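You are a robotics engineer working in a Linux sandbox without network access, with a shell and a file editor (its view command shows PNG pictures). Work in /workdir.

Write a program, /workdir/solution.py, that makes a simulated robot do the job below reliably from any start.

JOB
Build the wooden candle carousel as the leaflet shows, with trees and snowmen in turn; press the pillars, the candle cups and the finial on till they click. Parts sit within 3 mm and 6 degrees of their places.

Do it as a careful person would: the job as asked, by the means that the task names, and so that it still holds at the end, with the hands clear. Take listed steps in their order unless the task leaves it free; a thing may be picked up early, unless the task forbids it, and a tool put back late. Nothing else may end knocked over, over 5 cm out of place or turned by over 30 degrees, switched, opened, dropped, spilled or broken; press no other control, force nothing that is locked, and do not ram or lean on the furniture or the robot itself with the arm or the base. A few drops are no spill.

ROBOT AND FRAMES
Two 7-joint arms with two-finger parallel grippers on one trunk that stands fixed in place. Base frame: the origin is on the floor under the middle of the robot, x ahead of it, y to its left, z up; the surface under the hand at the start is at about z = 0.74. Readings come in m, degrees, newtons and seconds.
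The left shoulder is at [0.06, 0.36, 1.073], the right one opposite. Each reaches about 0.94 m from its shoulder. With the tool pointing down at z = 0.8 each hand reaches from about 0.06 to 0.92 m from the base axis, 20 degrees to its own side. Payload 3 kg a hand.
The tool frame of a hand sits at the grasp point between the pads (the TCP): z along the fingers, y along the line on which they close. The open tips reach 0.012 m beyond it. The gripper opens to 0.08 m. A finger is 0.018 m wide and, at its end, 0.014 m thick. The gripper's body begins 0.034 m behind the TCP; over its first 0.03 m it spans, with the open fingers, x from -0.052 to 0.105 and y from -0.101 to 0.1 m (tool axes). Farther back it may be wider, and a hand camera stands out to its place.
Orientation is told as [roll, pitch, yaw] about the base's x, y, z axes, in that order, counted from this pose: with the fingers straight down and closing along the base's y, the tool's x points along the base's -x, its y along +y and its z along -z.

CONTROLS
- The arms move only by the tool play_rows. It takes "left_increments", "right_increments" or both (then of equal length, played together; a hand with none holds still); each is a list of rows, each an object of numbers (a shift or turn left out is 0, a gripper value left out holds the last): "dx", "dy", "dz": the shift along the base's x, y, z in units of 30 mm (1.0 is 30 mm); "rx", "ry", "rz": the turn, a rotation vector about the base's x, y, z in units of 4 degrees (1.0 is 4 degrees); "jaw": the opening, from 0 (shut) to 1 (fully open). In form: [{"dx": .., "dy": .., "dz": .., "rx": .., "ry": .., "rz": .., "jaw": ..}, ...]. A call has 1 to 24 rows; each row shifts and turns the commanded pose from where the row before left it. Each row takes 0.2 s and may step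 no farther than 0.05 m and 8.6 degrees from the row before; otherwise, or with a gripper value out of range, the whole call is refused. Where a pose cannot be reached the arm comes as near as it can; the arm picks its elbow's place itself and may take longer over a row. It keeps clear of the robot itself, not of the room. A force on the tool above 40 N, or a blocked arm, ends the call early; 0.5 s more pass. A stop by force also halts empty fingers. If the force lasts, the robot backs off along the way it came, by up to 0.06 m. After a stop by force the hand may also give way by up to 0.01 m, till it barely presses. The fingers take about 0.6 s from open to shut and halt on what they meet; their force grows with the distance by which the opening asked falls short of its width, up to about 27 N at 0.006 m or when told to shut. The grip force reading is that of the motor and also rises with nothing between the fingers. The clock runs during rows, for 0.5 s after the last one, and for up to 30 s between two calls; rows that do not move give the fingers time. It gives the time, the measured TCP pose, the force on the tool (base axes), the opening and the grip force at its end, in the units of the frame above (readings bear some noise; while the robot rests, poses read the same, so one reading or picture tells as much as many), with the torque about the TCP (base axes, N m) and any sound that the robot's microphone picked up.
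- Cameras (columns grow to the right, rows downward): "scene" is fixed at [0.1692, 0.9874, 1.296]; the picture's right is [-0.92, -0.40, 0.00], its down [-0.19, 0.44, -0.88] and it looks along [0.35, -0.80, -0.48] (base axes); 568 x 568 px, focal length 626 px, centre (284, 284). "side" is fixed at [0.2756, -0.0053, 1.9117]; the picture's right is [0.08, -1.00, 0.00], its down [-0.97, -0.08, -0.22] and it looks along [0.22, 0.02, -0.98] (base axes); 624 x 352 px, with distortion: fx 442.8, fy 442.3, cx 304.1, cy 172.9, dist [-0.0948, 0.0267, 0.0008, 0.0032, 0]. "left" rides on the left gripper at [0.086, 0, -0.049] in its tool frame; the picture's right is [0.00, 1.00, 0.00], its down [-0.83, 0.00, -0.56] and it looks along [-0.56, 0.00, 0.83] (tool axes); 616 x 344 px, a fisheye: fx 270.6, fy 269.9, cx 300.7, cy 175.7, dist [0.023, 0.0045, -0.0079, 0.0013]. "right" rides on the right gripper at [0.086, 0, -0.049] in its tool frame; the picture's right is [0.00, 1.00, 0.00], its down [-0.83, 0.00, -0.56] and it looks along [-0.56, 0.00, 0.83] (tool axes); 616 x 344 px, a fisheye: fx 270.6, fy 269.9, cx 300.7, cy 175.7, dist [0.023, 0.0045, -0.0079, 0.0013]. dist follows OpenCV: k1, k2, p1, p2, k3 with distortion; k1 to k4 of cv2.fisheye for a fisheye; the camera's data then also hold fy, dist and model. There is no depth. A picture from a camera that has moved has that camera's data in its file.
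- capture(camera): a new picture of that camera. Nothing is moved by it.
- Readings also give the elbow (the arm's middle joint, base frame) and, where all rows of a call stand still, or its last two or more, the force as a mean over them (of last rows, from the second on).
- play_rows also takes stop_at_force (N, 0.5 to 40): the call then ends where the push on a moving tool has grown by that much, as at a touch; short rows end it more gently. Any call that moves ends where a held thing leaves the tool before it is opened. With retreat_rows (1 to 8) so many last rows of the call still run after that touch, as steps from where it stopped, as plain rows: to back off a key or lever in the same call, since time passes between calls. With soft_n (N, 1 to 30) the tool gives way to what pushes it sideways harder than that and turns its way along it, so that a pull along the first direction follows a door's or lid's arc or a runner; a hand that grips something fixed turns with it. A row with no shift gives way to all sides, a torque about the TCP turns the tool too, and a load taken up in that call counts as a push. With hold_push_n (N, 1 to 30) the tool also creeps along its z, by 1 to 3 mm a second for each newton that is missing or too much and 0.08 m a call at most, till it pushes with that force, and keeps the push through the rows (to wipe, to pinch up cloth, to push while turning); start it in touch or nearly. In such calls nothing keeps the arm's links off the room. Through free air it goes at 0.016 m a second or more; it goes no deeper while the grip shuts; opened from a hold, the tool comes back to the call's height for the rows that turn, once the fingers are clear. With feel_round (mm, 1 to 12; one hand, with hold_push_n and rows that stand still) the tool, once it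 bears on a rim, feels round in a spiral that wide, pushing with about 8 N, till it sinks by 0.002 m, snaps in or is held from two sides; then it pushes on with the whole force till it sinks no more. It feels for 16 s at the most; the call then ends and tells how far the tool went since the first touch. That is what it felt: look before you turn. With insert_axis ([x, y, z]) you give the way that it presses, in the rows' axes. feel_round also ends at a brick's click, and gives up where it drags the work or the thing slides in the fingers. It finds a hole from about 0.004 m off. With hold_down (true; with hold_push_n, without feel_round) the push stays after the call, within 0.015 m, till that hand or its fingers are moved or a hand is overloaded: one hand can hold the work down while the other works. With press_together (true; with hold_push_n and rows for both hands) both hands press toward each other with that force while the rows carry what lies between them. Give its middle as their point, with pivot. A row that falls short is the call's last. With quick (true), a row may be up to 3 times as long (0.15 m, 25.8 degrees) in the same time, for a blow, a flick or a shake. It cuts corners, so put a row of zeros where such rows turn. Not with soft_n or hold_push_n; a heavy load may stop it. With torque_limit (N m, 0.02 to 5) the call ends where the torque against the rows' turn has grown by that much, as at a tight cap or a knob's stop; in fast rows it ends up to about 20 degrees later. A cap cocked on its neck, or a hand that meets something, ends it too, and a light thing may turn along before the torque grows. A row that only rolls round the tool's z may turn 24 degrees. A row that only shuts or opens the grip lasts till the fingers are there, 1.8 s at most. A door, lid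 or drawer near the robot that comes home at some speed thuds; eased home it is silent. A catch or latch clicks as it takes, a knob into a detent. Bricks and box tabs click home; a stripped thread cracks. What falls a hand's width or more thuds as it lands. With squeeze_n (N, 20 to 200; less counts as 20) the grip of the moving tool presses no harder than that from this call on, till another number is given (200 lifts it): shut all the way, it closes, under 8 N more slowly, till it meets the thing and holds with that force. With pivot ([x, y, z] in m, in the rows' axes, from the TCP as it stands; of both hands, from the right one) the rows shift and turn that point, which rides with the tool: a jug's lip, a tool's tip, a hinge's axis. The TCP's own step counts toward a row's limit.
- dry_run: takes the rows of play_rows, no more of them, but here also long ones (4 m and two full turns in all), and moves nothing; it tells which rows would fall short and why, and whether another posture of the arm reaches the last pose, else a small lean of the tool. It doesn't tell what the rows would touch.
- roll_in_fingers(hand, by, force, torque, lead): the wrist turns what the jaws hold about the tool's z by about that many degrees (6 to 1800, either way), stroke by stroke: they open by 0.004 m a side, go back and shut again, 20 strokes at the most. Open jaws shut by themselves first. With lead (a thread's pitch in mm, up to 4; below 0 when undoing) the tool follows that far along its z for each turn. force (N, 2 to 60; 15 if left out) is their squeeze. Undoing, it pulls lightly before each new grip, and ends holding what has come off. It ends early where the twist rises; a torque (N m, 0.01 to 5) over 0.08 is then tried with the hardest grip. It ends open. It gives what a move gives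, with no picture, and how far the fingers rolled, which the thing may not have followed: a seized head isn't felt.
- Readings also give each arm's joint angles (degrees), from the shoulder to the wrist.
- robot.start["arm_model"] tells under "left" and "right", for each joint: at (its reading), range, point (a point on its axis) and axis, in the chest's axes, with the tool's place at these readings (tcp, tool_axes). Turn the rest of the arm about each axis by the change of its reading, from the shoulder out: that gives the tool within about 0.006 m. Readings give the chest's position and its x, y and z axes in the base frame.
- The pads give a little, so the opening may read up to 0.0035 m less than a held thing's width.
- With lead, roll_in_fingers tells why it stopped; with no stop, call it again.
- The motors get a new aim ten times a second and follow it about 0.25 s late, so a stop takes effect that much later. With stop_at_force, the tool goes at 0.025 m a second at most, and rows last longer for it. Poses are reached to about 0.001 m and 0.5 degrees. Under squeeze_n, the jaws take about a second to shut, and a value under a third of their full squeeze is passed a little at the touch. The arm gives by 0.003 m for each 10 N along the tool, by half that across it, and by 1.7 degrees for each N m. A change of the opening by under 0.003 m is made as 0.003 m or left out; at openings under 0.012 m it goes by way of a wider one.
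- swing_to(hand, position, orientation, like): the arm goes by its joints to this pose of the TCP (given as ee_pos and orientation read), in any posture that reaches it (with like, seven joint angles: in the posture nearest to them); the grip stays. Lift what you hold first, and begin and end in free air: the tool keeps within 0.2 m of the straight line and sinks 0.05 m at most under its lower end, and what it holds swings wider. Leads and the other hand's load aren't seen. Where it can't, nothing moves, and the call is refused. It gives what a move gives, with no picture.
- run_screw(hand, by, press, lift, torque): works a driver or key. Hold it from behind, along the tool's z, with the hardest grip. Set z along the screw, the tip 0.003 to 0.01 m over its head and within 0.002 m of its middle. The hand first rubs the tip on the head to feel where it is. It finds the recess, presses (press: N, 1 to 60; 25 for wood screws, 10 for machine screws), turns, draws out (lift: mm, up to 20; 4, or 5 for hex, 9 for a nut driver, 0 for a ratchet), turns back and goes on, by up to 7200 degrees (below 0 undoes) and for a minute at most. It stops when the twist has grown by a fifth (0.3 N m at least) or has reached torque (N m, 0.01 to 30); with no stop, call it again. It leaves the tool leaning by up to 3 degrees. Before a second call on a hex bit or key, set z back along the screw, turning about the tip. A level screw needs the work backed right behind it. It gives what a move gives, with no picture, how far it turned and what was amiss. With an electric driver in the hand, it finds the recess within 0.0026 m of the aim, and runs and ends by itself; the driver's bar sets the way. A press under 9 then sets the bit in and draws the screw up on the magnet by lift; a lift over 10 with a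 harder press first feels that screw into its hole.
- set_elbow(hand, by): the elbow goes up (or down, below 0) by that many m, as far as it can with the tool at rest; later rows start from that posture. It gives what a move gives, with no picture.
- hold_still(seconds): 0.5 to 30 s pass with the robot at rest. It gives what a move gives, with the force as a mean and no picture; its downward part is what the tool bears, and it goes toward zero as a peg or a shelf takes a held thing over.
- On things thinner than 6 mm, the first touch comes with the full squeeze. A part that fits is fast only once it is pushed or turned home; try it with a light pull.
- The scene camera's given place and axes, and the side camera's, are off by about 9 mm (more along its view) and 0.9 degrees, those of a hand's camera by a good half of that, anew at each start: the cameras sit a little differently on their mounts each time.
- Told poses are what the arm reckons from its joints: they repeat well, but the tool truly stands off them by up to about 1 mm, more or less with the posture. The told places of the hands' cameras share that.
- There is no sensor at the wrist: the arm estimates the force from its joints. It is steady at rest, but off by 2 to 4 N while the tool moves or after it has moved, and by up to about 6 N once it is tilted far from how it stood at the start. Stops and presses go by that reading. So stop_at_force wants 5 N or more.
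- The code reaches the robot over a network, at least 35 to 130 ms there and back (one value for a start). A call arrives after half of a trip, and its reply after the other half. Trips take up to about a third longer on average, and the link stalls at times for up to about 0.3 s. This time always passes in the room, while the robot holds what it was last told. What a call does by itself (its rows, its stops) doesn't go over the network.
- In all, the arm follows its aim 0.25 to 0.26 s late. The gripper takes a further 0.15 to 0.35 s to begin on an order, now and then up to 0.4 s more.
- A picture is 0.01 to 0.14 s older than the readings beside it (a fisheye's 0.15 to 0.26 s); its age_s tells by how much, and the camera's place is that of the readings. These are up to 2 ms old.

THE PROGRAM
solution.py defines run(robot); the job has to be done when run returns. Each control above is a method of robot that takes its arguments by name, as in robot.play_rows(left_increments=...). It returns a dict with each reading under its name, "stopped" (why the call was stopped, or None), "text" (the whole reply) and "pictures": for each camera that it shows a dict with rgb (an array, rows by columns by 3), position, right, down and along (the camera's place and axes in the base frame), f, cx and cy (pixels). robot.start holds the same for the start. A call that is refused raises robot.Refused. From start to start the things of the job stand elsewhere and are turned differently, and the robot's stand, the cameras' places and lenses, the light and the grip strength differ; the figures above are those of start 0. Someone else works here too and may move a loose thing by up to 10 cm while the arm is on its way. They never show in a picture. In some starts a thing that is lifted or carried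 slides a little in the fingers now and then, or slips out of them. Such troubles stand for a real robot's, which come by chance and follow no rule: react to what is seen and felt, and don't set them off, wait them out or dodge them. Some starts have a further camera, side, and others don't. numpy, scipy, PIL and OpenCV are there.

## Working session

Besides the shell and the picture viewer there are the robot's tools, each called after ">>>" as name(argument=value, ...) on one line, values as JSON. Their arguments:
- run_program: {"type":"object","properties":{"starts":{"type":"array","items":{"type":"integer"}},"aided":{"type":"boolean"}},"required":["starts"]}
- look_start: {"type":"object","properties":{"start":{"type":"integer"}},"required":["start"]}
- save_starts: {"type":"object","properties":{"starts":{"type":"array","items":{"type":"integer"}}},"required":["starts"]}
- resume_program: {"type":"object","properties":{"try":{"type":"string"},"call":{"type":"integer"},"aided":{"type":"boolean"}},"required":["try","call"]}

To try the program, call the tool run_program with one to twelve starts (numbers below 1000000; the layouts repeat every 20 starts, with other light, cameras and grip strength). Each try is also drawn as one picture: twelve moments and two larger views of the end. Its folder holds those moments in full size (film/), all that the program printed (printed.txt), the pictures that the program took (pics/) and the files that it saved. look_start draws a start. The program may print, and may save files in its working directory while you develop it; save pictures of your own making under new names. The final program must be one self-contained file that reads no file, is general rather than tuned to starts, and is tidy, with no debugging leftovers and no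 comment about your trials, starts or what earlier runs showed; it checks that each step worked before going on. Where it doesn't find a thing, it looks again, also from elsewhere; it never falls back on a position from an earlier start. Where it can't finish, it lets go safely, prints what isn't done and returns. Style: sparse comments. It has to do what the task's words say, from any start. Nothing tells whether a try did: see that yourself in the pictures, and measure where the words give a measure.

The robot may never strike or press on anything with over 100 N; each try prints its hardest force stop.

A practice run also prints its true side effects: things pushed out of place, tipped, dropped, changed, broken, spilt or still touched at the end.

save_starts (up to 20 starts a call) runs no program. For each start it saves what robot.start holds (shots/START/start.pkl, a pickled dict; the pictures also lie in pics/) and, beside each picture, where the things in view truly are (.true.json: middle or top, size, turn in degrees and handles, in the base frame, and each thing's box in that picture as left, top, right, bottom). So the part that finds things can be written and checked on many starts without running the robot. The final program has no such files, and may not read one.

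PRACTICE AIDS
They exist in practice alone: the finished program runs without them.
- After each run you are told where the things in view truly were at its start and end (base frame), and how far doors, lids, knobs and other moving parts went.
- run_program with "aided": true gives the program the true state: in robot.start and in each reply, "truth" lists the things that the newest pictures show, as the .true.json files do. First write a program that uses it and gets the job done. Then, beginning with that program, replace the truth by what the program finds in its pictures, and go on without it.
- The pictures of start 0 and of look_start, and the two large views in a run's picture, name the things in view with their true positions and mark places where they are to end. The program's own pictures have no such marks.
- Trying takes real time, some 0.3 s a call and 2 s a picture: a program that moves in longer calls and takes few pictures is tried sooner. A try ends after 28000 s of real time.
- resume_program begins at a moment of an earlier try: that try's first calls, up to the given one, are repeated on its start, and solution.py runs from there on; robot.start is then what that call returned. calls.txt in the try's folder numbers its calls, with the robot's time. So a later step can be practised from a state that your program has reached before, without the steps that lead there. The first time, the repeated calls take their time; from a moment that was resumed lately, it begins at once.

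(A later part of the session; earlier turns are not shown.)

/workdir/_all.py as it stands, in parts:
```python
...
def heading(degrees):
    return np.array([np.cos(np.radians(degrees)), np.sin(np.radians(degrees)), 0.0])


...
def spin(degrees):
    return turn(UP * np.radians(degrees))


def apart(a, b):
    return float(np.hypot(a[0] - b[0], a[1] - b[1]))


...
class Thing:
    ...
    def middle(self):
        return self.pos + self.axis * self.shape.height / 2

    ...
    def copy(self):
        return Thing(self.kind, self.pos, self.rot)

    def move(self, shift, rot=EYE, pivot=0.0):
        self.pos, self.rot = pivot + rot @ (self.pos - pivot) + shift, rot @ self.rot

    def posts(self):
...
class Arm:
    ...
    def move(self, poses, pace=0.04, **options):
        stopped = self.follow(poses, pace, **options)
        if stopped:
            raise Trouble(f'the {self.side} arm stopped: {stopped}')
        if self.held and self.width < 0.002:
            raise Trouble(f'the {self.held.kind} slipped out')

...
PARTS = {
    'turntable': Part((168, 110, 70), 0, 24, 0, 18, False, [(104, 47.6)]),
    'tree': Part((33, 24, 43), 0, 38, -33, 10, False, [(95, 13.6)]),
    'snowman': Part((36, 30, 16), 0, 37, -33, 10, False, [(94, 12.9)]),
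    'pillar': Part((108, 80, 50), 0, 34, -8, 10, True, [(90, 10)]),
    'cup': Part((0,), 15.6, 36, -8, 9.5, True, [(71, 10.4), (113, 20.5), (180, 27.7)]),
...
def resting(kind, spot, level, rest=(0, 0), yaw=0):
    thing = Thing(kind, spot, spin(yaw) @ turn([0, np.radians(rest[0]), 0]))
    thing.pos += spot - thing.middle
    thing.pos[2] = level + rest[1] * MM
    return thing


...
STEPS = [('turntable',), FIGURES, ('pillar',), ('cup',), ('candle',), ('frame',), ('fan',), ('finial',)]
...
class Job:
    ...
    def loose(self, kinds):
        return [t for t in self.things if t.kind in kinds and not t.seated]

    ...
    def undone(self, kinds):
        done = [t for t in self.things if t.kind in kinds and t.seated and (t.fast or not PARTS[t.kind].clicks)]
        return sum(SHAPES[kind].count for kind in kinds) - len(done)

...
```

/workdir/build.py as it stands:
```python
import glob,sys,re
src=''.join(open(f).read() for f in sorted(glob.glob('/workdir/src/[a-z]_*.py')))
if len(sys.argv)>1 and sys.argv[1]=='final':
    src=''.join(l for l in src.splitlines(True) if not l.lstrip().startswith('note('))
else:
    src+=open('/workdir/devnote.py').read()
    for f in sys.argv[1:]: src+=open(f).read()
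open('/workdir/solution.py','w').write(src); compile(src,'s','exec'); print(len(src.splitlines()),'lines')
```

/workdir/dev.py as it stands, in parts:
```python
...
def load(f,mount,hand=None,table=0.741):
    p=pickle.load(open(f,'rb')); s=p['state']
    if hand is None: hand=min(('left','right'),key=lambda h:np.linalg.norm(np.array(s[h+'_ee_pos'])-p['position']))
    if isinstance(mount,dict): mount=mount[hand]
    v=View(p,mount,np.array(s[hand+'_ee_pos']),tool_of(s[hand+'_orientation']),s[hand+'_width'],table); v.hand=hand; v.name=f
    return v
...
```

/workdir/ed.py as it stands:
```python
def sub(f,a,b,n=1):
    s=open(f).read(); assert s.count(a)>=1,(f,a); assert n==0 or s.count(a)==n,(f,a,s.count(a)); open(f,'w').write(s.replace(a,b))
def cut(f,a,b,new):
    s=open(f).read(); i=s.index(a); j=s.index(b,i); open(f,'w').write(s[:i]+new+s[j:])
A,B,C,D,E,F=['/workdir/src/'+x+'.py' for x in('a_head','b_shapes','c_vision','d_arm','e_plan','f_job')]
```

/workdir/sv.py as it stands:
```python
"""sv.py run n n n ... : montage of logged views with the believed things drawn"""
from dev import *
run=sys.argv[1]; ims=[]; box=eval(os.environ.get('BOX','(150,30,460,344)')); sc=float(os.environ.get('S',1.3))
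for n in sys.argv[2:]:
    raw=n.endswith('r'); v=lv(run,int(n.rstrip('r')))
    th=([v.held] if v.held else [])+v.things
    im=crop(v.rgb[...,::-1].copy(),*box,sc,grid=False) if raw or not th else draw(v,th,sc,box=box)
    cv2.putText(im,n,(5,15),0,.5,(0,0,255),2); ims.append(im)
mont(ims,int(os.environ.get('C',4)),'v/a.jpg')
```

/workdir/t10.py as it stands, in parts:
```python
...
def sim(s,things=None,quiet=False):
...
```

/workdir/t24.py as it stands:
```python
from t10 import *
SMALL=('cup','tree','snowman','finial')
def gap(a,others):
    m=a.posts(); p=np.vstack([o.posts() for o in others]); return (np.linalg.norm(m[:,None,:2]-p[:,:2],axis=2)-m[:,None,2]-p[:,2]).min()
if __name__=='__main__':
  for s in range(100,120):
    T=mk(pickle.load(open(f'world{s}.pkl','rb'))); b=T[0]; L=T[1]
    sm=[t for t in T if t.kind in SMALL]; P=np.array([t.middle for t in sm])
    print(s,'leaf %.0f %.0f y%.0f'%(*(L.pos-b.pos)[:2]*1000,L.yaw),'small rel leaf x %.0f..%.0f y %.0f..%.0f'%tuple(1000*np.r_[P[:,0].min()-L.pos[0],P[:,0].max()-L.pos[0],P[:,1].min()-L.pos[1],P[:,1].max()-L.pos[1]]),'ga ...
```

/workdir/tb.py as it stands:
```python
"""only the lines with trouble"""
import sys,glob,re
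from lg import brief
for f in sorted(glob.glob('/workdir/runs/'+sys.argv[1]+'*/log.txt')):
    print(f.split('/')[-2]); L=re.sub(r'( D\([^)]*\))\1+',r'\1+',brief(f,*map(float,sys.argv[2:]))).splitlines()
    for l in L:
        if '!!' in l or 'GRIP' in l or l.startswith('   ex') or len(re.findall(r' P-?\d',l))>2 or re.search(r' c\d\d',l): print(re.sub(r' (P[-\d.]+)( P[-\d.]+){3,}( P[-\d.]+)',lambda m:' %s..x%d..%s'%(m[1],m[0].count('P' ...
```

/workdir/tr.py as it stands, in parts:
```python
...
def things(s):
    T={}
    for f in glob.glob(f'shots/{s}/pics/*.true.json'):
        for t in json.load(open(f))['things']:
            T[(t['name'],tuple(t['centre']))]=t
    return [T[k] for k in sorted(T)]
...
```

```bash
cd /workdir; cat > t25.py <<'E'
"""random layouts, offline planning, with one part moved at its pick"""
from t24 import *
def layout(seed):
    rng=np.random.default_rng(seed); T=mk(pickle.load(open(f'world{100+seed%20}.pkl','rb')))
    d=np.r_[rng.uniform(-.03,.03),rng.uniform(-.05,.05),0]
    for t in T: t.move(d)
    b,L=T[:2]; b.rot=spin(rng.normal(0,6) if rng.random()<.6 else rng.uniform(0,90))
    big=[t for t in T if t.kind not in SMALL]
    for t in [t for t in T if t.kind in SMALL]:
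        while True:
            p=np.r_[L.pos[0]+rng.uniform(-.44,-.05),L.pos[1]+rng.uniform(-.53,.3),.741]
            n=resting(t.kind,p,.741,PARTS['finial'].rests[0],rng.uniform(0,360)) if t.kind=='finial' else resting(t.kind,p,.741)
            if gap(n,big)>.02 and (t.kind!='finial' or apart(p,b.pos)<.33) and .3<p[0]<.86 and p[1]>-.46: break
        n.sure=True; big.append(n)
    return big,rng
def run1(seed):
    T,rng=layout(seed); victim=T[rng.integers(3,len(T))]
    adv=Job.advance; st={'done':victim.kind in('pillar','candle')}
    fr=Job.best_move
    def bm(self,*a):
        m=fr(self,*a)
        if m and m.part is victim and not st['done']:
            st['done']=True
            for i in range(200):
                n=victim.copy(); n.move(heading(rng.uniform(0,360))*rng.uniform(.06,.1),spin(rng.uniform(-25,25)),n.middle)
                if gap(n,[t for t in self.things if t is not victim])>.008 and .27<n.middle[0]<.9: victim.pos,victim.rot=n.pos,n.rot; break
            return fr(self,*a)
        return m
    Job.best_move=bm
    job=sim(seed,T,True); Job.best_move=fr
    if any(job.undone(k) for k in STEPS):
        print('    victim',fmt(victim),'base',fmt(job.things[0]),'leaf',fmt(job.things[1]),[fmt(t) for t in job.loose(next(k for k in STEPS if job.undone(k)))],flush=True)
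        pickle.dump([(t.kind,t.pos,t.rot,t.seated,t.fast) for t in job.things],open(f'v/fail{seed}.pkl','wb'))
if __name__=='__main__':
    for seed in eval(sys.argv[1]): run1(seed)
E
(OMP_NUM_THREADS=1 python3 t25.py 'range(1000,1060)' > o1.txt 2>&1 &  OMP_NUM_THREADS=1 python3 t25.py 'range(1060,1120)' > o2.txt 2>&1; wait); grep -c " ok " o1.txt o2.txt; grep -hv " ok " o1.txt o2.txt | cut -c1-330
```

```text
Still running in the background as job /tmp/bash_jobs.1000/589b3d90a2db (pid 4753).
```

```bash
cd /workdir; cat /tmp/bash_jobs.1000/589b3d90a2db/stdout /tmp/bash_jobs.1000/589b3d90a2db/stderr; grep -h " ok " o1.txt o2.txt | grep -E "[LR][0-9]{2}|G|SLIDE[0-9]+/-?45|SLIDE[5-9]" | cut -c1-120
```

```text
o1.txt:60
o2.txt:60
1016 ok 32s SLIDE20/14 >cupL3 >finL10
1018 ok 25s >finR6G finR5
1020 ok 30s >finL12 >snoR2
1021 ok 25s >treR2 >finL7G
1052 ok 36s >finL6G >snoL2 finL5
1054 ok 41s >finR7G >snoL2 >snoL2
1059 ok 35s >finR4G
1072 ok 36s >finL7G >treL1 >snoL2 fraL5
1076 ok 26s >finR5G
1079 ok 26s >finL6G
1084 ok 30s >finR7G cupL6 >finR2
1099 ok 35s >finR2G >finL3
```

>>> run_program(starts=[116,138,133,135,127,126])

```text
start 116: the program ran to its end; ended at 1075 s after 589 calls; force stops 0; side effects: none; picture: runs/011_start116/film.png
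truly, at the start (base frame, m): carousel base middle [0.684, 0.087, 0.761], turned -94.0 degrees; carousel turntable middle [0.819, 0.285, 0.835], turned 148.0 degrees; wooden snowman middle [0.484, -0.031, 0.77], turned -103.0 degrees; red candle middle [0.61, -0.158, 0.779], turned -91.0 degrees; wooden fir tree middle [0.817, -0.155, 0.771], turned -91.0 degrees; red candle middle [0.609, -0.218, 0.779], turned -91.0 degrees; wooden snowman middle [0.844, -0.023, 0.77], turned -39.0 degrees; red candle middle [0.608, -0.278, 0.779], turned -91.0 degrees; wooden fir tree middle [0.539, -0.34, 0.771], turned -95.0 degrees; red candle middle [0.608, -0.338, 0.779], turned -91.0 degrees; carousel top frame middle [0.815, 0.476, 0.751], turned -172.0 degrees; carousel fan middle [0.564, 0.456, 0.757], turned 150.0 degrees; carousel pillar middle [0.674, -0.159, 0.81], turned -91.0 degrees; candle cup middle [0.722, -0.089, 0.754], turned -56.0 degrees; carousel pillar middle [0.673, -0.219, 0.81], turned -91.0 degrees; candle cup middle [0.522, 0.058, 0.754], turned -83.0 degrees
truly, at the end (base frame, m): carousel base middle [0.669, 0.088, 0.761], turned -71.0 degrees; carousel turntable middle [0.669, 0.088, 0.86], turned -173.0 degrees; wooden snowman middle [0.665, 0.12, 0.804], turned -1.0 degrees; red candle middle [0.752, 0.117, 0.81], turned -151.0 degrees; wooden fir tree middle [0.637, 0.084, 0.805], turned -157.0 degrees; red candle middle [0.64, 0.172, 0.81], turned -101.0 degrees; wooden snowman middle [0.673, 0.057, 0.804], turned 58.0 degrees; red candle middle [0.697, 0.004, 0.81], turned -91.0 degrees; wooden fir tree middle [0.701, 0.092, 0.805], turned -11.0 degrees; red candle middle [0.585, 0.06, 0.81], turned -163.0 degrees; carousel top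 frame middle [0.669, 0.089, 0.888], turned 109.0 degrees; carousel fan middle [0.669, 0.088, 0.929], turned 150.0 degrees; carousel pillar middle [0.698, 0.147, 0.825], turned -126.0 degrees; candle cup middle [0.697, 0.005, 0.776], turned -56.0 degrees; carousel pillar middle [0.64, 0.029, 0.825], turned -90.0 degrees; candle cup middle [0.586, 0.06, 0.776], turned -46.0 degrees
The carousel is built.

start 138: the program ran to its end; ended at 1069 s after 564 calls; force stops 0; side effects: none; picture: runs/011_start138/film.png
truly, at the start (base frame, m): carousel base middle [0.62, 0.09, 0.761], turned -90.0 degrees; carousel turntable middle [0.708, 0.292, 0.835], turned -92.0 degrees; wooden snowman middle [0.408, 0.072, 0.77], turned -44.0 degrees; red candle middle [0.607, -0.131, 0.779], turned -90.0 degrees; wooden fir tree middle [0.506, -0.279, 0.771], turned -128.0 degrees; red candle middle [0.607, -0.191, 0.779], turned -90.0 degrees; wooden snowman middle [0.463, 0.063, 0.77], turned 4.0 degrees; red candle middle [0.608, -0.251, 0.779], turned -90.0 degrees; wooden fir tree middle [0.74, -0.296, 0.771], turned -73.0 degrees; red candle middle [0.608, -0.311, 0.779], turned -90.0 degrees; carousel top frame middle [0.757, 0.455, 0.751], turned 63.0 degrees; carousel fan middle [0.497, 0.365, 0.757], turned -59.0 degrees; carousel pillar middle [0.671, -0.13, 0.81], turned -90.0 degrees; candle cup middle [0.43, -0.094, 0.754], turned 51.0 degrees; carousel pillar middle [0.671, -0.19, 0.81], turned -90.0 degrees; candle cup middle [0.74, -0.065, 0.754], turned -1.0 degrees
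truly, at the end (base frame, m): carousel base middle [0.619, 0.091, 0.761], turned -90.0 degrees; carousel turntable middle [0.619, 0.09, 0.86], turned -12.0 degrees; wooden snowman middle [0.588, 0.097, 0.804], turned 60.0 degrees; red candle middle [0.707, 0.091, 0.81], turned -126.0 degrees; wooden fir tree middle [0.626, 0.121, 0.805], turned 144.0 degrees; red candle middle [0.619, 0.179, 0.81], turned -101.0 degrees; wooden snowman middle [0.65, 0.083, 0.804], turned 61.0 degrees; red candle middle [0.619, 0.002, 0.81], turned -89.0 degrees; wooden fir tree middle [0.612, 0.059, 0.805], turned -110.0 degrees; red candle middle [0.531, 0.091, 0.81], turned 176.0 degrees; carousel top frame middle [0.62, 0.091, 0.888], turned 0.0 degrees; carousel fan middle [0.619, 0.09, 0.929], turned -60.0 degrees; carousel pillar middle [0.666, 0.137, 0.825], turned -113.0 degrees; candle cup middle [0.707, 0.09, 0.776], turned 50.0 degrees; carousel pillar middle [0.666, 0.044, 0.825], turned -90.0 degrees; candle cup middle [0.531, 0.091, 0.776], turned -1.0 degrees
The carousel is built.

start 133: the program ran to its end; ended at 2527 s after 1242 calls; force stops 1, the hardest at 53 N; side effects: none; picture: runs/011_start133/film.png
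truly, at the start (base frame, m): carousel base middle [0.498, 0.107, 0.761], turned -32.0 degrees; carousel turntable middle [0.74, 0.223, 0.835], turned -63.0 degrees; wooden snowman middle [0.744, 0.069, 0.77], turned 122.0 degrees; red candle middle [0.632, -0.158, 0.779], turned -85.0 degrees; wooden fir tree middle [0.499, -0.193, 0.771], turned 172.0 degrees; red candle middle [0.637, -0.218, 0.779], turned -85.0 degrees; wooden snowman middle [0.746, -0.004, 0.77], turned 74.0 degrees; red candle middle [0.643, -0.278, 0.779], turned -85.0 degrees; wooden fir tree middle [0.486, -0.421, 0.771], turned 51.0 degrees; red candle middle [0.648, -0.337, 0.779], turned -85.0 degrees; carousel top frame middle [0.723, 0.488, 0.751], turned 71.0 degrees; carousel fan middle [0.496, 0.429, 0.757], turned 96.0 degrees; carousel pillar middle [0.696, -0.152, 0.81], turned -85.0 degrees; candle cup middle [0.565, -0.16, 0.754], turned -131.0 degrees; carousel pillar middle [0.701, -0.212, 0.81], turned -85.0 degrees; candle cup middle [0.664, -0.421, 0.754], turned 37.0 degrees
truly, at the end (base frame, m): carousel base middle [0.498, 0.106, 0.761], turned -32.0 degrees; carousel turntable middle [0.499, 0.106, 0.86], turned 176.0 degrees; wooden snowman middle [0.496, 0.074, 0.804], turned -70.0 degrees; red candle middle [0.545, 0.182, 0.81], turned -120.0 degrees; wooden fir tree middle [0.53, 0.104, 0.805], turned 113.0 degrees; red candle middle [0.498, -0.122, 0.771], turned -85.0 degrees; wooden snowman middle [0.501, 0.138, 0.804], turned 50.0 degrees; red candle middle [0.452, 0.031, 0.81], turned -108.0 degrees; wooden fir tree middle [0.467, 0.108, 0.805], turned -69.0 degrees; red candle middle [0.574, 0.06, 0.81], turned -85.0 degrees; carousel top frame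 middle [0.723, 0.488, 0.751], turned 71.0 degrees; carousel fan middle [0.496, 0.429, 0.757], turned 96.0 degrees; carousel pillar middle [0.483, 0.171, 0.825], turned -84.0 degrees; candle cup middle [0.452, 0.031, 0.776], turned -107.0 degrees; carousel pillar middle [0.434, 0.091, 0.825], turned -86.0 degrees; candle cup middle [0.423, 0.152, 0.776], turned 108.0 degrees
the cup is not where it was; looking again
the right arm stopped: stopped in row 22 (right hand): the force on the tool passed its limit at 53 N (the readings are from after the stop); the commanded pose is now the measured one; looking again
not found: tree, snowman; looking again
not found: tree, snowman; looking again
not found: tree, snowman; looking again
not found: tree; looking again
not found: tree, snowman; looking again
not found: tree, snowman; looking again
not found: tree; looking again
Not done: tree and snowman, candle, frame, fan, finial

start 135: the program ran to its end; ended at 1098 s after 559 calls; force stops 0; side effects: none; picture: runs/011_start135/film.png
truly, at the start (base frame, m): carousel base middle [0.612, 0.022, 0.761], turned -78.0 degrees; carousel turntable middle [0.732, 0.281, 0.835], turned -93.0 degrees; wooden snowman middle [0.43, -0.02, 0.77], turned 138.0 degrees; red candle middle [0.658, -0.175, 0.779], turned -94.0 degrees; wooden fir tree middle [0.848, -0.359, 0.771], turned -110.0 degrees; red candle middle [0.654, -0.235, 0.779], turned -94.0 degrees; wooden snowman middle [0.497, -0.173, 0.77], turned 146.0 degrees; red candle middle [0.649, -0.295, 0.779], turned -94.0 degrees; wooden fir tree middle [0.448, -0.138, 0.771], turned -160.0 degrees; red candle middle [0.644, -0.355, 0.779], turned -94.0 degrees; carousel top frame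 middle [0.854, 0.421, 0.751], turned -68.0 degrees; carousel fan middle [0.486, 0.451, 0.757], turned -41.0 degrees; carousel pillar middle [0.722, -0.18, 0.81], turned -94.0 degrees; candle cup middle [0.431, -0.272, 0.754], turned -45.0 degrees; carousel pillar middle [0.717, -0.24, 0.81], turned -94.0 degrees; candle cup middle [0.453, -0.375, 0.754], turned -167.0 degrees
truly, at the end (base frame, m): carousel base middle [0.611, 0.024, 0.761], turned -78.0 degrees; carousel turntable middle [0.611, 0.024, 0.86], turned -173.0 degrees; wooden snowman middle [0.643, 0.028, 0.804], turned 81.0 degrees; red candle middle [0.593, 0.11, 0.81], turned -155.0 degrees; wooden fir tree middle [0.615, -0.008, 0.805], turned -63.0 degrees; red candle middle [0.525, 0.006, 0.81], turned -154.0 degrees; wooden snowman middle [0.579, 0.021, 0.804], turned 43.0 degrees; red candle middle [0.63, -0.063, 0.81], turned -95.0 degrees; wooden fir tree middle [0.607, 0.056, 0.805], turned -76.0 degrees; red candle middle [0.697, 0.042, 0.81], turned -70.0 degrees; carousel top frame middle [0.612, 0.025, 0.888], turned -168.0 degrees; carousel fan middle [0.611, 0.024, 0.929], turned -41.0 degrees; carousel pillar middle [0.556, 0.06, 0.825], turned -95.0 degrees; candle cup middle [0.697, 0.042, 0.776], turned -55.0 degrees; carousel pillar middle [0.667, -0.012, 0.825], turned -96.0 degrees; candle cup middle [0.593, 0.11, 0.776], turned 165.0 degrees
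The carousel is built.

start 127: the program ran to its end; ended at 1347 s after 706 calls; force stops 0; side effects: none; picture: runs/011_start127/film.png
truly, at the start (base frame, m): carousel base middle [0.605, 0.172, 0.761], turned 93.0 degrees; carousel turntable middle [0.711, 0.374, 0.835], turned 100.0 degrees; wooden snowman middle [0.776, 0.173, 0.77], turned -165.0 degrees; red candle middle [0.593, 0.007, 0.779], turned -89.0 degrees; wooden fir tree middle [0.729, -0.061, 0.771], turned 170.0 degrees; red candle middle [0.594, -0.053, 0.779], turned -89.0 degrees; wooden snowman middle [0.421, 0.015, 0.77], turned 5.0 degrees; red candle middle [0.594, -0.113, 0.779], turned -89.0 degrees; wooden fir tree middle [0.461, 0.101, 0.771], turned 11.0 degrees; red candle middle [0.595, -0.173, 0.779], turned -89.0 degrees; carousel top frame middle [0.706, 0.555, 0.751], turned -27.0 degrees; carousel fan middle [0.47, 0.464, 0.757], turned -167.0 degrees; carousel pillar middle [0.657, 0.008, 0.81], turned -89.0 degrees; candle cup middle [0.504, -0.066, 0.754], turned 52.0 degrees; carousel pillar middle [0.658, -0.052, 0.81], turned -89.0 degrees; candle cup middle [0.477, -0.161, 0.754], turned 82.0 degrees
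truly, at the end (base frame, m): carousel base middle [0.604, 0.172, 0.761], turned 93.0 degrees; carousel turntable middle [0.604, 0.172, 0.86], turned -52.0 degrees; wooden snowman middle [0.629, 0.191, 0.804], turned 101.0 degrees; red candle middle [0.516, 0.167, 0.81], turned -126.0 degrees; wooden fir tree middle [0.624, 0.147, 0.805], turned 170.0 degrees; red candle middle [0.609, 0.083, 0.81], turned -89.0 degrees; wooden snowman middle [0.579, 0.152, 0.804], turned -148.0 degrees; red candle middle [0.692, 0.176, 0.81], turned -89.0 degrees; wooden fir tree middle [0.584, 0.197, 0.805], turned 176.0 degrees; red candle middle [0.599, 0.26, 0.81], turned -89.0 degrees; carousel top frame middle [0.604, 0.172, 0.888], turned -87.0 degrees; carousel fan middle [0.603, 0.172, 0.929], turned -162.0 degrees; carousel pillar middle [0.555, 0.216, 0.825], turned -90.0 degrees; candle cup middle [0.599, 0.26, 0.776], turned -45.0 degrees; carousel pillar middle [0.648, 0.221, 0.825], turned -89.0 degrees; candle cup middle [0.692, 0.177, 0.776], turned 107.0 degrees
the carousel is not where it was; looking again
The carousel is built.

start 126: the program ran to its end; ended at 1128 s after 586 calls; force stops 0; side effects: none; picture: runs/011_start126/film.png
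truly, at the start (base frame, m): carousel base middle [0.423, 0.133, 0.761], turned 80.0 degrees; carousel turntable middle [0.633, 0.142, 0.835], turned -18.0 degrees; wooden snowman middle [0.436, -0.095, 0.77], turned 32.0 degrees; red candle middle [0.538, -0.058, 0.779], turned -87.0 degrees; wooden fir tree middle [0.512, -0.319, 0.771], turned -75.0 degrees; red candle middle [0.541, -0.118, 0.779], turned -87.0 degrees; wooden snowman middle [0.697, -0.068, 0.77], turned 22.0 degrees; red candle middle [0.544, -0.178, 0.779], turned -87.0 degrees; wooden fir tree middle [0.743, -0.243, 0.771], turned 8.0 degrees; red candle middle [0.547, -0.238, 0.779], turned -87.0 degrees; carousel top frame middle [0.705, 0.514, 0.751], turned 67.0 degrees; carousel fan middle [0.408, 0.531, 0.757], turned -46.0 degrees; carousel pillar middle [0.602, -0.055, 0.81], turned -87.0 degrees; candle cup middle [0.463, -0.211, 0.754], turned -180.0 degrees; carousel pillar middle [0.605, -0.115, 0.81], turned -87.0 degrees; candle cup middle [0.407, -0.229, 0.754], turned 83.0 degrees
truly, at the end (base frame, m): carousel base middle [0.424, 0.132, 0.761], turned 80.0 degrees; carousel turntable middle [0.424, 0.132, 0.86], turned 101.0 degrees; wooden snowman middle [0.392, 0.126, 0.804], turned -176.0 degrees; red candle middle [0.337, 0.147, 0.81], turned -75.0 degrees; wooden fir tree middle [0.43, 0.1, 0.805], turned -75.0 degrees; red candle middle [0.439, 0.219, 0.81], turned -87.0 degrees; wooden snowman middle [0.455, 0.138, 0.804], turned -87.0 degrees; red candle middle [0.409, 0.045, 0.81], turned -123.0 degrees; wooden fir tree middle [0.417, 0.163, 0.805], turned 174.0 degrees; red candle middle [0.511, 0.117, 0.81], turned -75.0 degrees; carousel top frame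 middle [0.424, 0.132, 0.888], turned -10.0 degrees; carousel fan middle [0.424, 0.132, 0.929], turned -48.0 degrees; carousel pillar middle [0.386, 0.186, 0.825], turned -87.0 degrees; candle cup middle [0.409, 0.045, 0.776], turned -154.0 degrees; carousel pillar middle [0.478, 0.17, 0.825], turned -87.0 degrees; candle cup middle [0.439, 0.219, 0.776], turned 96.0 degrees
The carousel is built.
```

```bash
cd /workdir; python3 tb.py 011 | cut -c1-220 | grep -v "   ex" ; L=runs/011_start133/log.txt; n=$(grep -n "53 N" $L | head -1 | cut -d: -f1); sed -n "$((n-14)),$((n+8))p" $L | cut -c1-230; grep -E "found (tree|snowman)| turn " $L | tail -32 | head -9 | cut -c1-200
```

```text
011_start116
011_start126
011_start127
1052 l fan c0.9 p8/8: #121 t.64 t.58 P-0.6 t.45 !! the carousel is not where it was
1280 l finial c0.4 p-30/55: #148 h.64 SLID P10.2..x7.. P1.0 !snap13 C1.0 [0.1 -0.1 -1.8] 0.5
011_start133
202 l finial c8.5 p-16/0: GRIP42 #25 h.20 SLID
510 r pillar c0.0 p-8/-8: #61 at0.56 h.35 h.40 SLID h.44 SLID P10.1..x12.. P-0.2 C0.3 [0.3 0.5 -0.8] 0.6 t.64 press <pillar 513.3 42.0 762.5 tip0.0 0.0 S> 0.71 False
701 l cup c1.0 p-16/-16: #77 at0.00 !! the cup is not where it was
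1096 r candle c0.7 p0/0: #127 !stopped in row 22 (right hand): the force on the tool passed !! the right arm stopped: stopped in row 22 (right hand): the force on
011_start135
011_start138
672 r cup c1.0 p-8/-8: #84 SLID P7.0 P6.4 P1.3 !snap16 C0.9 [-0.2 -0.4 1.1] 0.4
1096.3 check candle 0.93 [0.35 -0.32 -0.29] 0.41 False
1096.3 state 20 real 858
1096.3 dry right ok
1096.3 move cost 0.7 right <candle 637.4 -218.7 746.5 tip0.0 0.0> pick [637.4 -218.7 794.5|0.0 0.0 60.0] -> <candle 424.4 152.9 778.4 tip0.0 0.0> place [424.4 152.9 826.4|0.0 0.0 60.0]
1102.0   play r 18  [637.8 -218.9 855.1|0.0 -0.1 59.6] F [0.30 -0.10 0.60] w28.1 q [25 26 -11 118 9 37 -52]   
1102.0 picture 127
1102.0 at pick 0.89 <candle 637.4 -218.7 746.5 tip0.0 0.0> <candle 638.5 -217.1 746.7 tip0.0 0.0>
1104.2   play r 7  [638.4 -217.4 807.0|0.0 -0.1 59.6] F [-1.00 -0.20 -0.10] w28.1 q [24 32 -10 117 10 32 -52]   
1106.2   play r 7 {'stop_at_force': 8} [638.3 -217.0 795.1|0.0 -0.1 59.6] F [0.00 -0.80 0.60] w28.1 q [24 34 -9 116 10 31 -53]   
1107.6   play r 1  [638.3 -217.0 795.2|0.0 -0.1 59.6] F [0.20 -0.80 0.50] w13.2 q [24 34 -9 116 10 31 -53]   
1109.4   play r 6  [638.7 -216.9 815.2|0.0 -0.1 59.6] F [-0.50 0.60 -0.90] w13.2 q [25 31 -11 117 11 33 -53]   
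1109.4 picture 128
1109.4 held candle 0.87 [0.57 0.15 0.41]
1114.8   play r 24  [436.5 148.4 916.2|-4.7 -2.4 59.7] F [-0.10 0.20 3.70] w13.2 q [60 24 -6 111 -3 43 -3] stopped in row 22 (right hand): the force on the tool passed its limit  
1114.8 TROUBLE the right arm stopped: stopped in row 22 (right hand): the force on the tool passed its limit at 53 N (the readings are from after the stop); the commanded pose is now the measured one
1115.6   play l 1  [420.4 659.6 1099.8|0.5 -0.1 0.0] F [-2.60 0.00 -0.30] w28.1 q [-53 -15 13 131 3 64 -42]   
1117.6   play r 7  [435.7 148.2 935.8|-4.3 -2.4 59.7] F [0.70 0.80 -0.30] w13.2 q [60 22 -6 110 -3 45 -3]   
1122.2   play r 19  [499.3 -121.1 814.4|0.2 0.1 59.8] F [-0.90 0.10 -0.40] w13.2 q [35 20 -6 137 5 24 -35]   
1126.0   play r 16 {'stop_at_force': 6} [499.2 -121.2 789.1|0.2 0.1 59.8] F [-0.20 1.20 -0.70] w13.2 q [34 24 -5 136 6 20 -36]   
1127.0   play r 1  [499.1 -121.2 789.1|0.2 0.1 59.7] F [-0.30 1.10 -0.80] w28.1 q [34 24 -5 136 6 20 -36]   
1129.2   play r 8  [499.2 -121.2 849.1|0.2 0.1 59.8] F [0.30 -0.50 -0.90] w28.1 q [35 15 -6 137 4 28 -34]   
1131.8   play r 10  [499.2 -120.7 1002.0|0.2 0.0 59.8] F [-0.40 0.60 0.30] w28.1 q [35 -3 -6 133 0 50 -31]   
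1135.2   play r 14  [425.7 -381.2 1087.3|0.1 10.1 0.0] F [-0.80 0.80 -1.30] w79.9 q [15 -28 -16 141 -7 76 4]   
1009.7 turn 0.53 [0.75 0.70 0.71 0.47 0.44] <turntable 499.7 105.5 768.3 tip10.4 -92.3>
1083.8 turn 0.27 [0.47 0.44 0.44 0.12 0.18] <turntable 498.7 106.8 768.0 tip18.0 -92.0>
1087.5 turn 0.00 [0.00 -0.03 -0.03 -0.03 -0.03] <turntable 498.5 106.6 767.9 tip30.7 0.0>
1096.3 turn 0.00 [0.00 -0.03 -0.03 -0.03 -0.03] <turntable 498.4 106.7 767.8 tip50.5 0.0>
1192.5 turn 0.01 [0.76 0.73 0.73 0.73 0.76] <base 498.5 106.0 741.2 tip0.0 58.4>
1192.5 turn 0.00 [0.00 -0.03 -0.03 -0.03 -0.03] <turntable 498.1 106.5 767.1 tip75.0 0.0>
1192.5 found tree [0.40 <tree 500.4 106.1 767.2 tip89.0 0.0 S> 0.08 <tree 805.9 796.6 741.5 tip0.0 0.0>]
1192.5 found snowman [0.40 <snowman 497.7 106.8 767.2 tip89.0 0.0 S> 0.21 <snowman 248.7 -235.9 741.5 tip0.0 0.0>]
1435.8 turn -0.02 [0.79 0.77 0.77 0.76 0.79] <base 498.5 106.0 741.0 tip0.0 58.2>
```

```bash
cd /workdir; python3 - <<'X'
from ed import *
sub(B,"        self.pos, self.rot = pivot + rot @ (self.pos - pivot) + shift, rot @ self.rot\n","        self.pos = pivot + rot @ (self.pos - pivot) + shift\n        self.rot = Rotation.from_matrix(rot @ self.rot).as_matrix()\n")
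X
python3 build.py; awk '$1>509 && $1<600' runs/011_start133/log.txt | grep -v "dry" | grep -E "move|pick|held|slid|aimed|pushed|check|press|snap|track" | cut -c1-150 | head -30; BOX='(200,0,420,344)' S=1.5 C=5 python3 sv.py 011_start133 61 62 63 64 65
```

```text
1942 lines
510.9 move cost 0.0 right <pillar 706.8 -272.4 748.1 tip0.0 0.0> pick [706.8 -272.4 856.1|0.0 -8.0 144.0] -> <pillar 512.9 41.4 762.8 tip0.0 0.0> plac
516.1 at pick 0.56 <pillar 706.8 -272.4 748.1 tip0.0 0.0> <pillar 707.0 -272.6 749.0 tip0.0 0.0>
523.2 held pillar 0.35 [2.33 0.69 0.05]
529.7 held pillar 0.40 [1.52 -0.09 0.09]
529.7 slid 0.54 [0.72 0.17 -9.92] [0.01 6.35 -0.03]
529.7 track 0.84 <base 498.6 106.2 741.4 tip0.0 58.0 S>
533.2 aimed <pillar 513.4 41.8 762.7 tip0.0 0.0> [1.97 0.48 20.51]
533.2 held pillar 0.44 [0.33 1.08 -0.08]
533.2 slid 0.81 [-1.36 0.23 -10.48] [0.12 -5.15 0.04]
533.2 track 0.86 <base 498.9 106.1 741.4 tip0.0 58.0 S>
536.3 aimed <pillar 513.8 41.8 762.7 tip0.0 0.0> [-1.31 -1.04 12.08]
538.6 pushed pillar 0 0 [0.22 0.43 10.08]
541.9 pushed pillar 1.20 0 [-1.21 0.06 9.88]
545.5 pushed pillar -1.20 0 [0.81 -0.51 9.89]
549.0 pushed pillar 0 1.20 [-1.26 -0.03 9.78]
552.3 pushed pillar 0 -1.20 [1.19 0.25 10.07]
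555.8 pushed pillar 2.40 0 [-1.92 1.11 9.79]
559.5 pushed pillar -2.40 0 [1.67 -0.95 9.68]
563.2 pushed pillar 1.50 1.40 [-2.53 0.15 9.68]
567.0 pushed pillar -1.50 -1.40 [2.72 -0.27 9.68]
570.5 pushed pillar 1.50 -1.40 [-0.49 1.14 9.78]
574.1 pushed pillar -1.50 1.40 [0.47 -1.15 9.48]
578.5 pushed pillar 3.60 0 [-2.75 1.51 -0.22]
593.2 track 0.76 <base 498.7 106.4 741.2 tip0.0 58.7 S>
593.2 check pillar 0.31 [0.33 0.54 -0.82] 0.69 False
598.4 track 0.64 <base 498.5 106.4 741.2 tip0.0 58.0 S>
```

View /workdir/v/a.jpg

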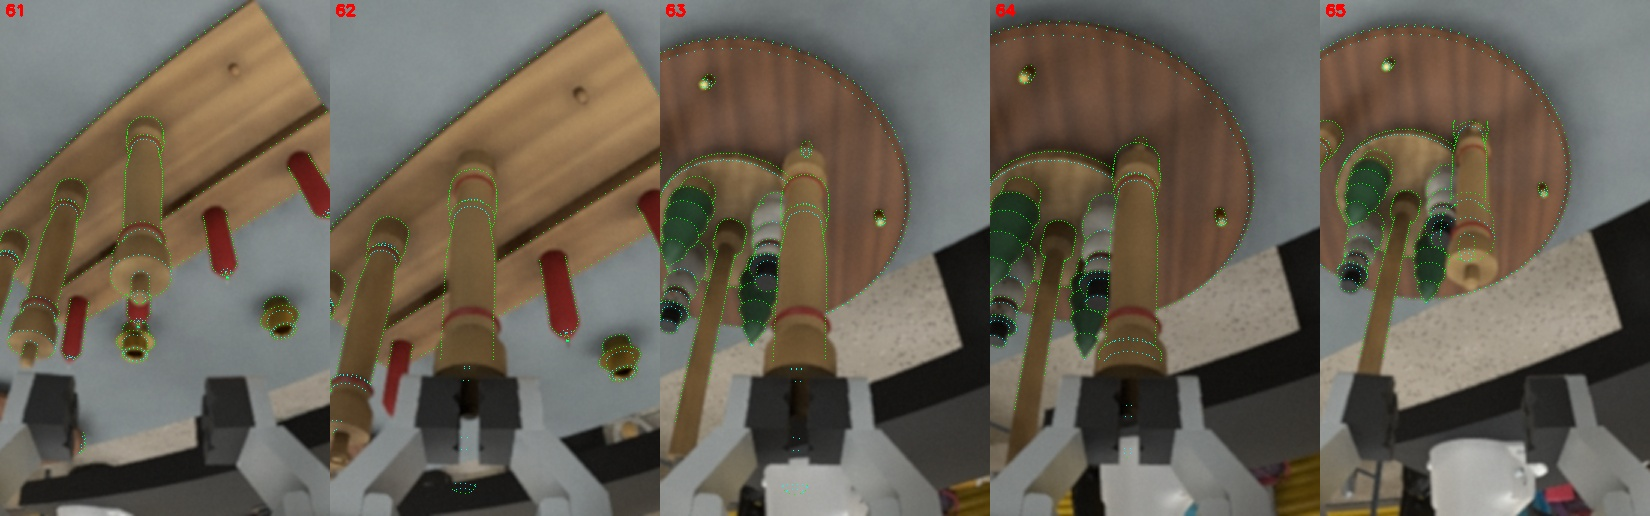

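```bash
cd /workdir; awk '$1>516 && $1<530 || $1>574 && $1<612' runs/011_start133/log.txt | grep "play" | sed 's/q \[.*\] *\(stop\|$\)/\1/' | cut -c1-170; BOX='(200,0,420,300)' S=2 C=4 python3 sv.py 011_start133 65r 66 66r 70r
```

```text
516.1   play r 18  [706.8 -272.7 916.4|0.1 -7.9 144.0] F [0.10 0.70 -0.70] w33.5 
518.2   play r 6  [707.1 -272.1 869.4|0.1 -8.0 144.0] F [0.30 -0.10 -0.70] w33.5 
520.2   play r 7 {'stop_at_force': 8} [707.8 -273.1 857.3|0.1 -7.9 144.0] F [-0.80 0.70 -0.60] w33.5 
521.4   play r 1  [707.7 -273.0 857.4|0.1 -7.9 144.0] F [-1.10 0.50 -0.70] w18.6 
523.2   play r 6  [707.6 -272.9 877.2|0.1 -7.9 144.0] F [0.00 0.90 1.30] w4.9 
528.9   play r 22  [514.0 41.3 921.1|-0.1 -7.0 144.2] F [0.90 1.20 -1.00] w4.9 
529.7   play r 0 elbow [513.9 41.3 921.1|-0.1 -7.0 144.2] F [1.00 1.10 -1.10] w4.9 
574.1   play r 14 {'stop_at_force': 10} [515.9 40.8 900.7|-0.1 -8.3 144.1] F [-0.40 0.30 -0.20] w4.9 stopped in row 10 (right hand): the force on the tool changed by as m
575.1   play r 2  [515.3 40.4 902.7|-0.2 -8.3 144.1] F [-0.40 0.50 -0.40] w4.9 
578.5   play r 14 {'stop_at_force': 10} [511.9 44.3 891.0|0.0 -7.8 144.1] F [-0.30 0.70 2.10] w4.9 
582.0   play r 15 {'stop_at_force': 18.0} [512.3 44.7 890.8|-0.2 -7.7 144.1] F [-0.50 -0.10 1.00] w4.9 stopped in row 15 (right hand): the force on the tool changed by as
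586.7   play r 20 {'stop_at_force': 27} [514.2 45.7 890.5|-0.6 -7.3 144.1] F [-0.90 -0.50 26.00] w4.9 
589.0   play r 11 {'stop_at_force': 10.100000000000001} [515.1 45.3 890.2|-0.4 -7.3 144.1] F [-1.70 -0.10 2.40] w4.9 stopped in row 8 (right hand): the force on the tool 
589.8   play r 1  [515.2 45.3 890.2|-0.4 -7.3 144.1] F [-1.70 -0.30 0.50] w4.9 
591.0   play r 1  [516.4 45.8 890.3|-0.4 -7.3 144.1] F [-1.10 0.70 -0.40] w33.8 
593.2   play r 8  [516.2 45.9 950.2|-0.4 -7.3 144.1] F [-0.40 2.00 -0.70] w33.8 
594.7   play r 0 elbow [516.2 46.0 950.1|-0.4 -7.3 144.1] F [-0.40 1.90 -0.90] w33.8 
598.4   play r 15  [513.1 42.7 939.6|-0.3 -0.1 60.2] F [-0.10 -1.10 -0.10] w0.0 
601.5   play r 7  [512.9 42.1 906.9|-0.3 -0.1 60.2] F [-0.50 0.90 -0.30] w0.0 
603.9   play r 9 {'stop_at_force': 8} [512.8 42.3 899.8|-0.3 -0.3 60.2] F [-0.90 0.20 6.10] w0.0 
607.3   play r 14 {'stop_at_force': 14.9} [513.3 43.2 899.9|-0.3 -0.3 60.3] F [0.60 0.70 0.10] w0.0 stopped in row 14 (right hand): the force on the tool changed by as mu
611.9   play r 20 {'stop_at_force': 27} [514.8 43.9 899.7|0.0 -0.9 60.1] F [-1.50 -1.30 24.80] w0.0 
```

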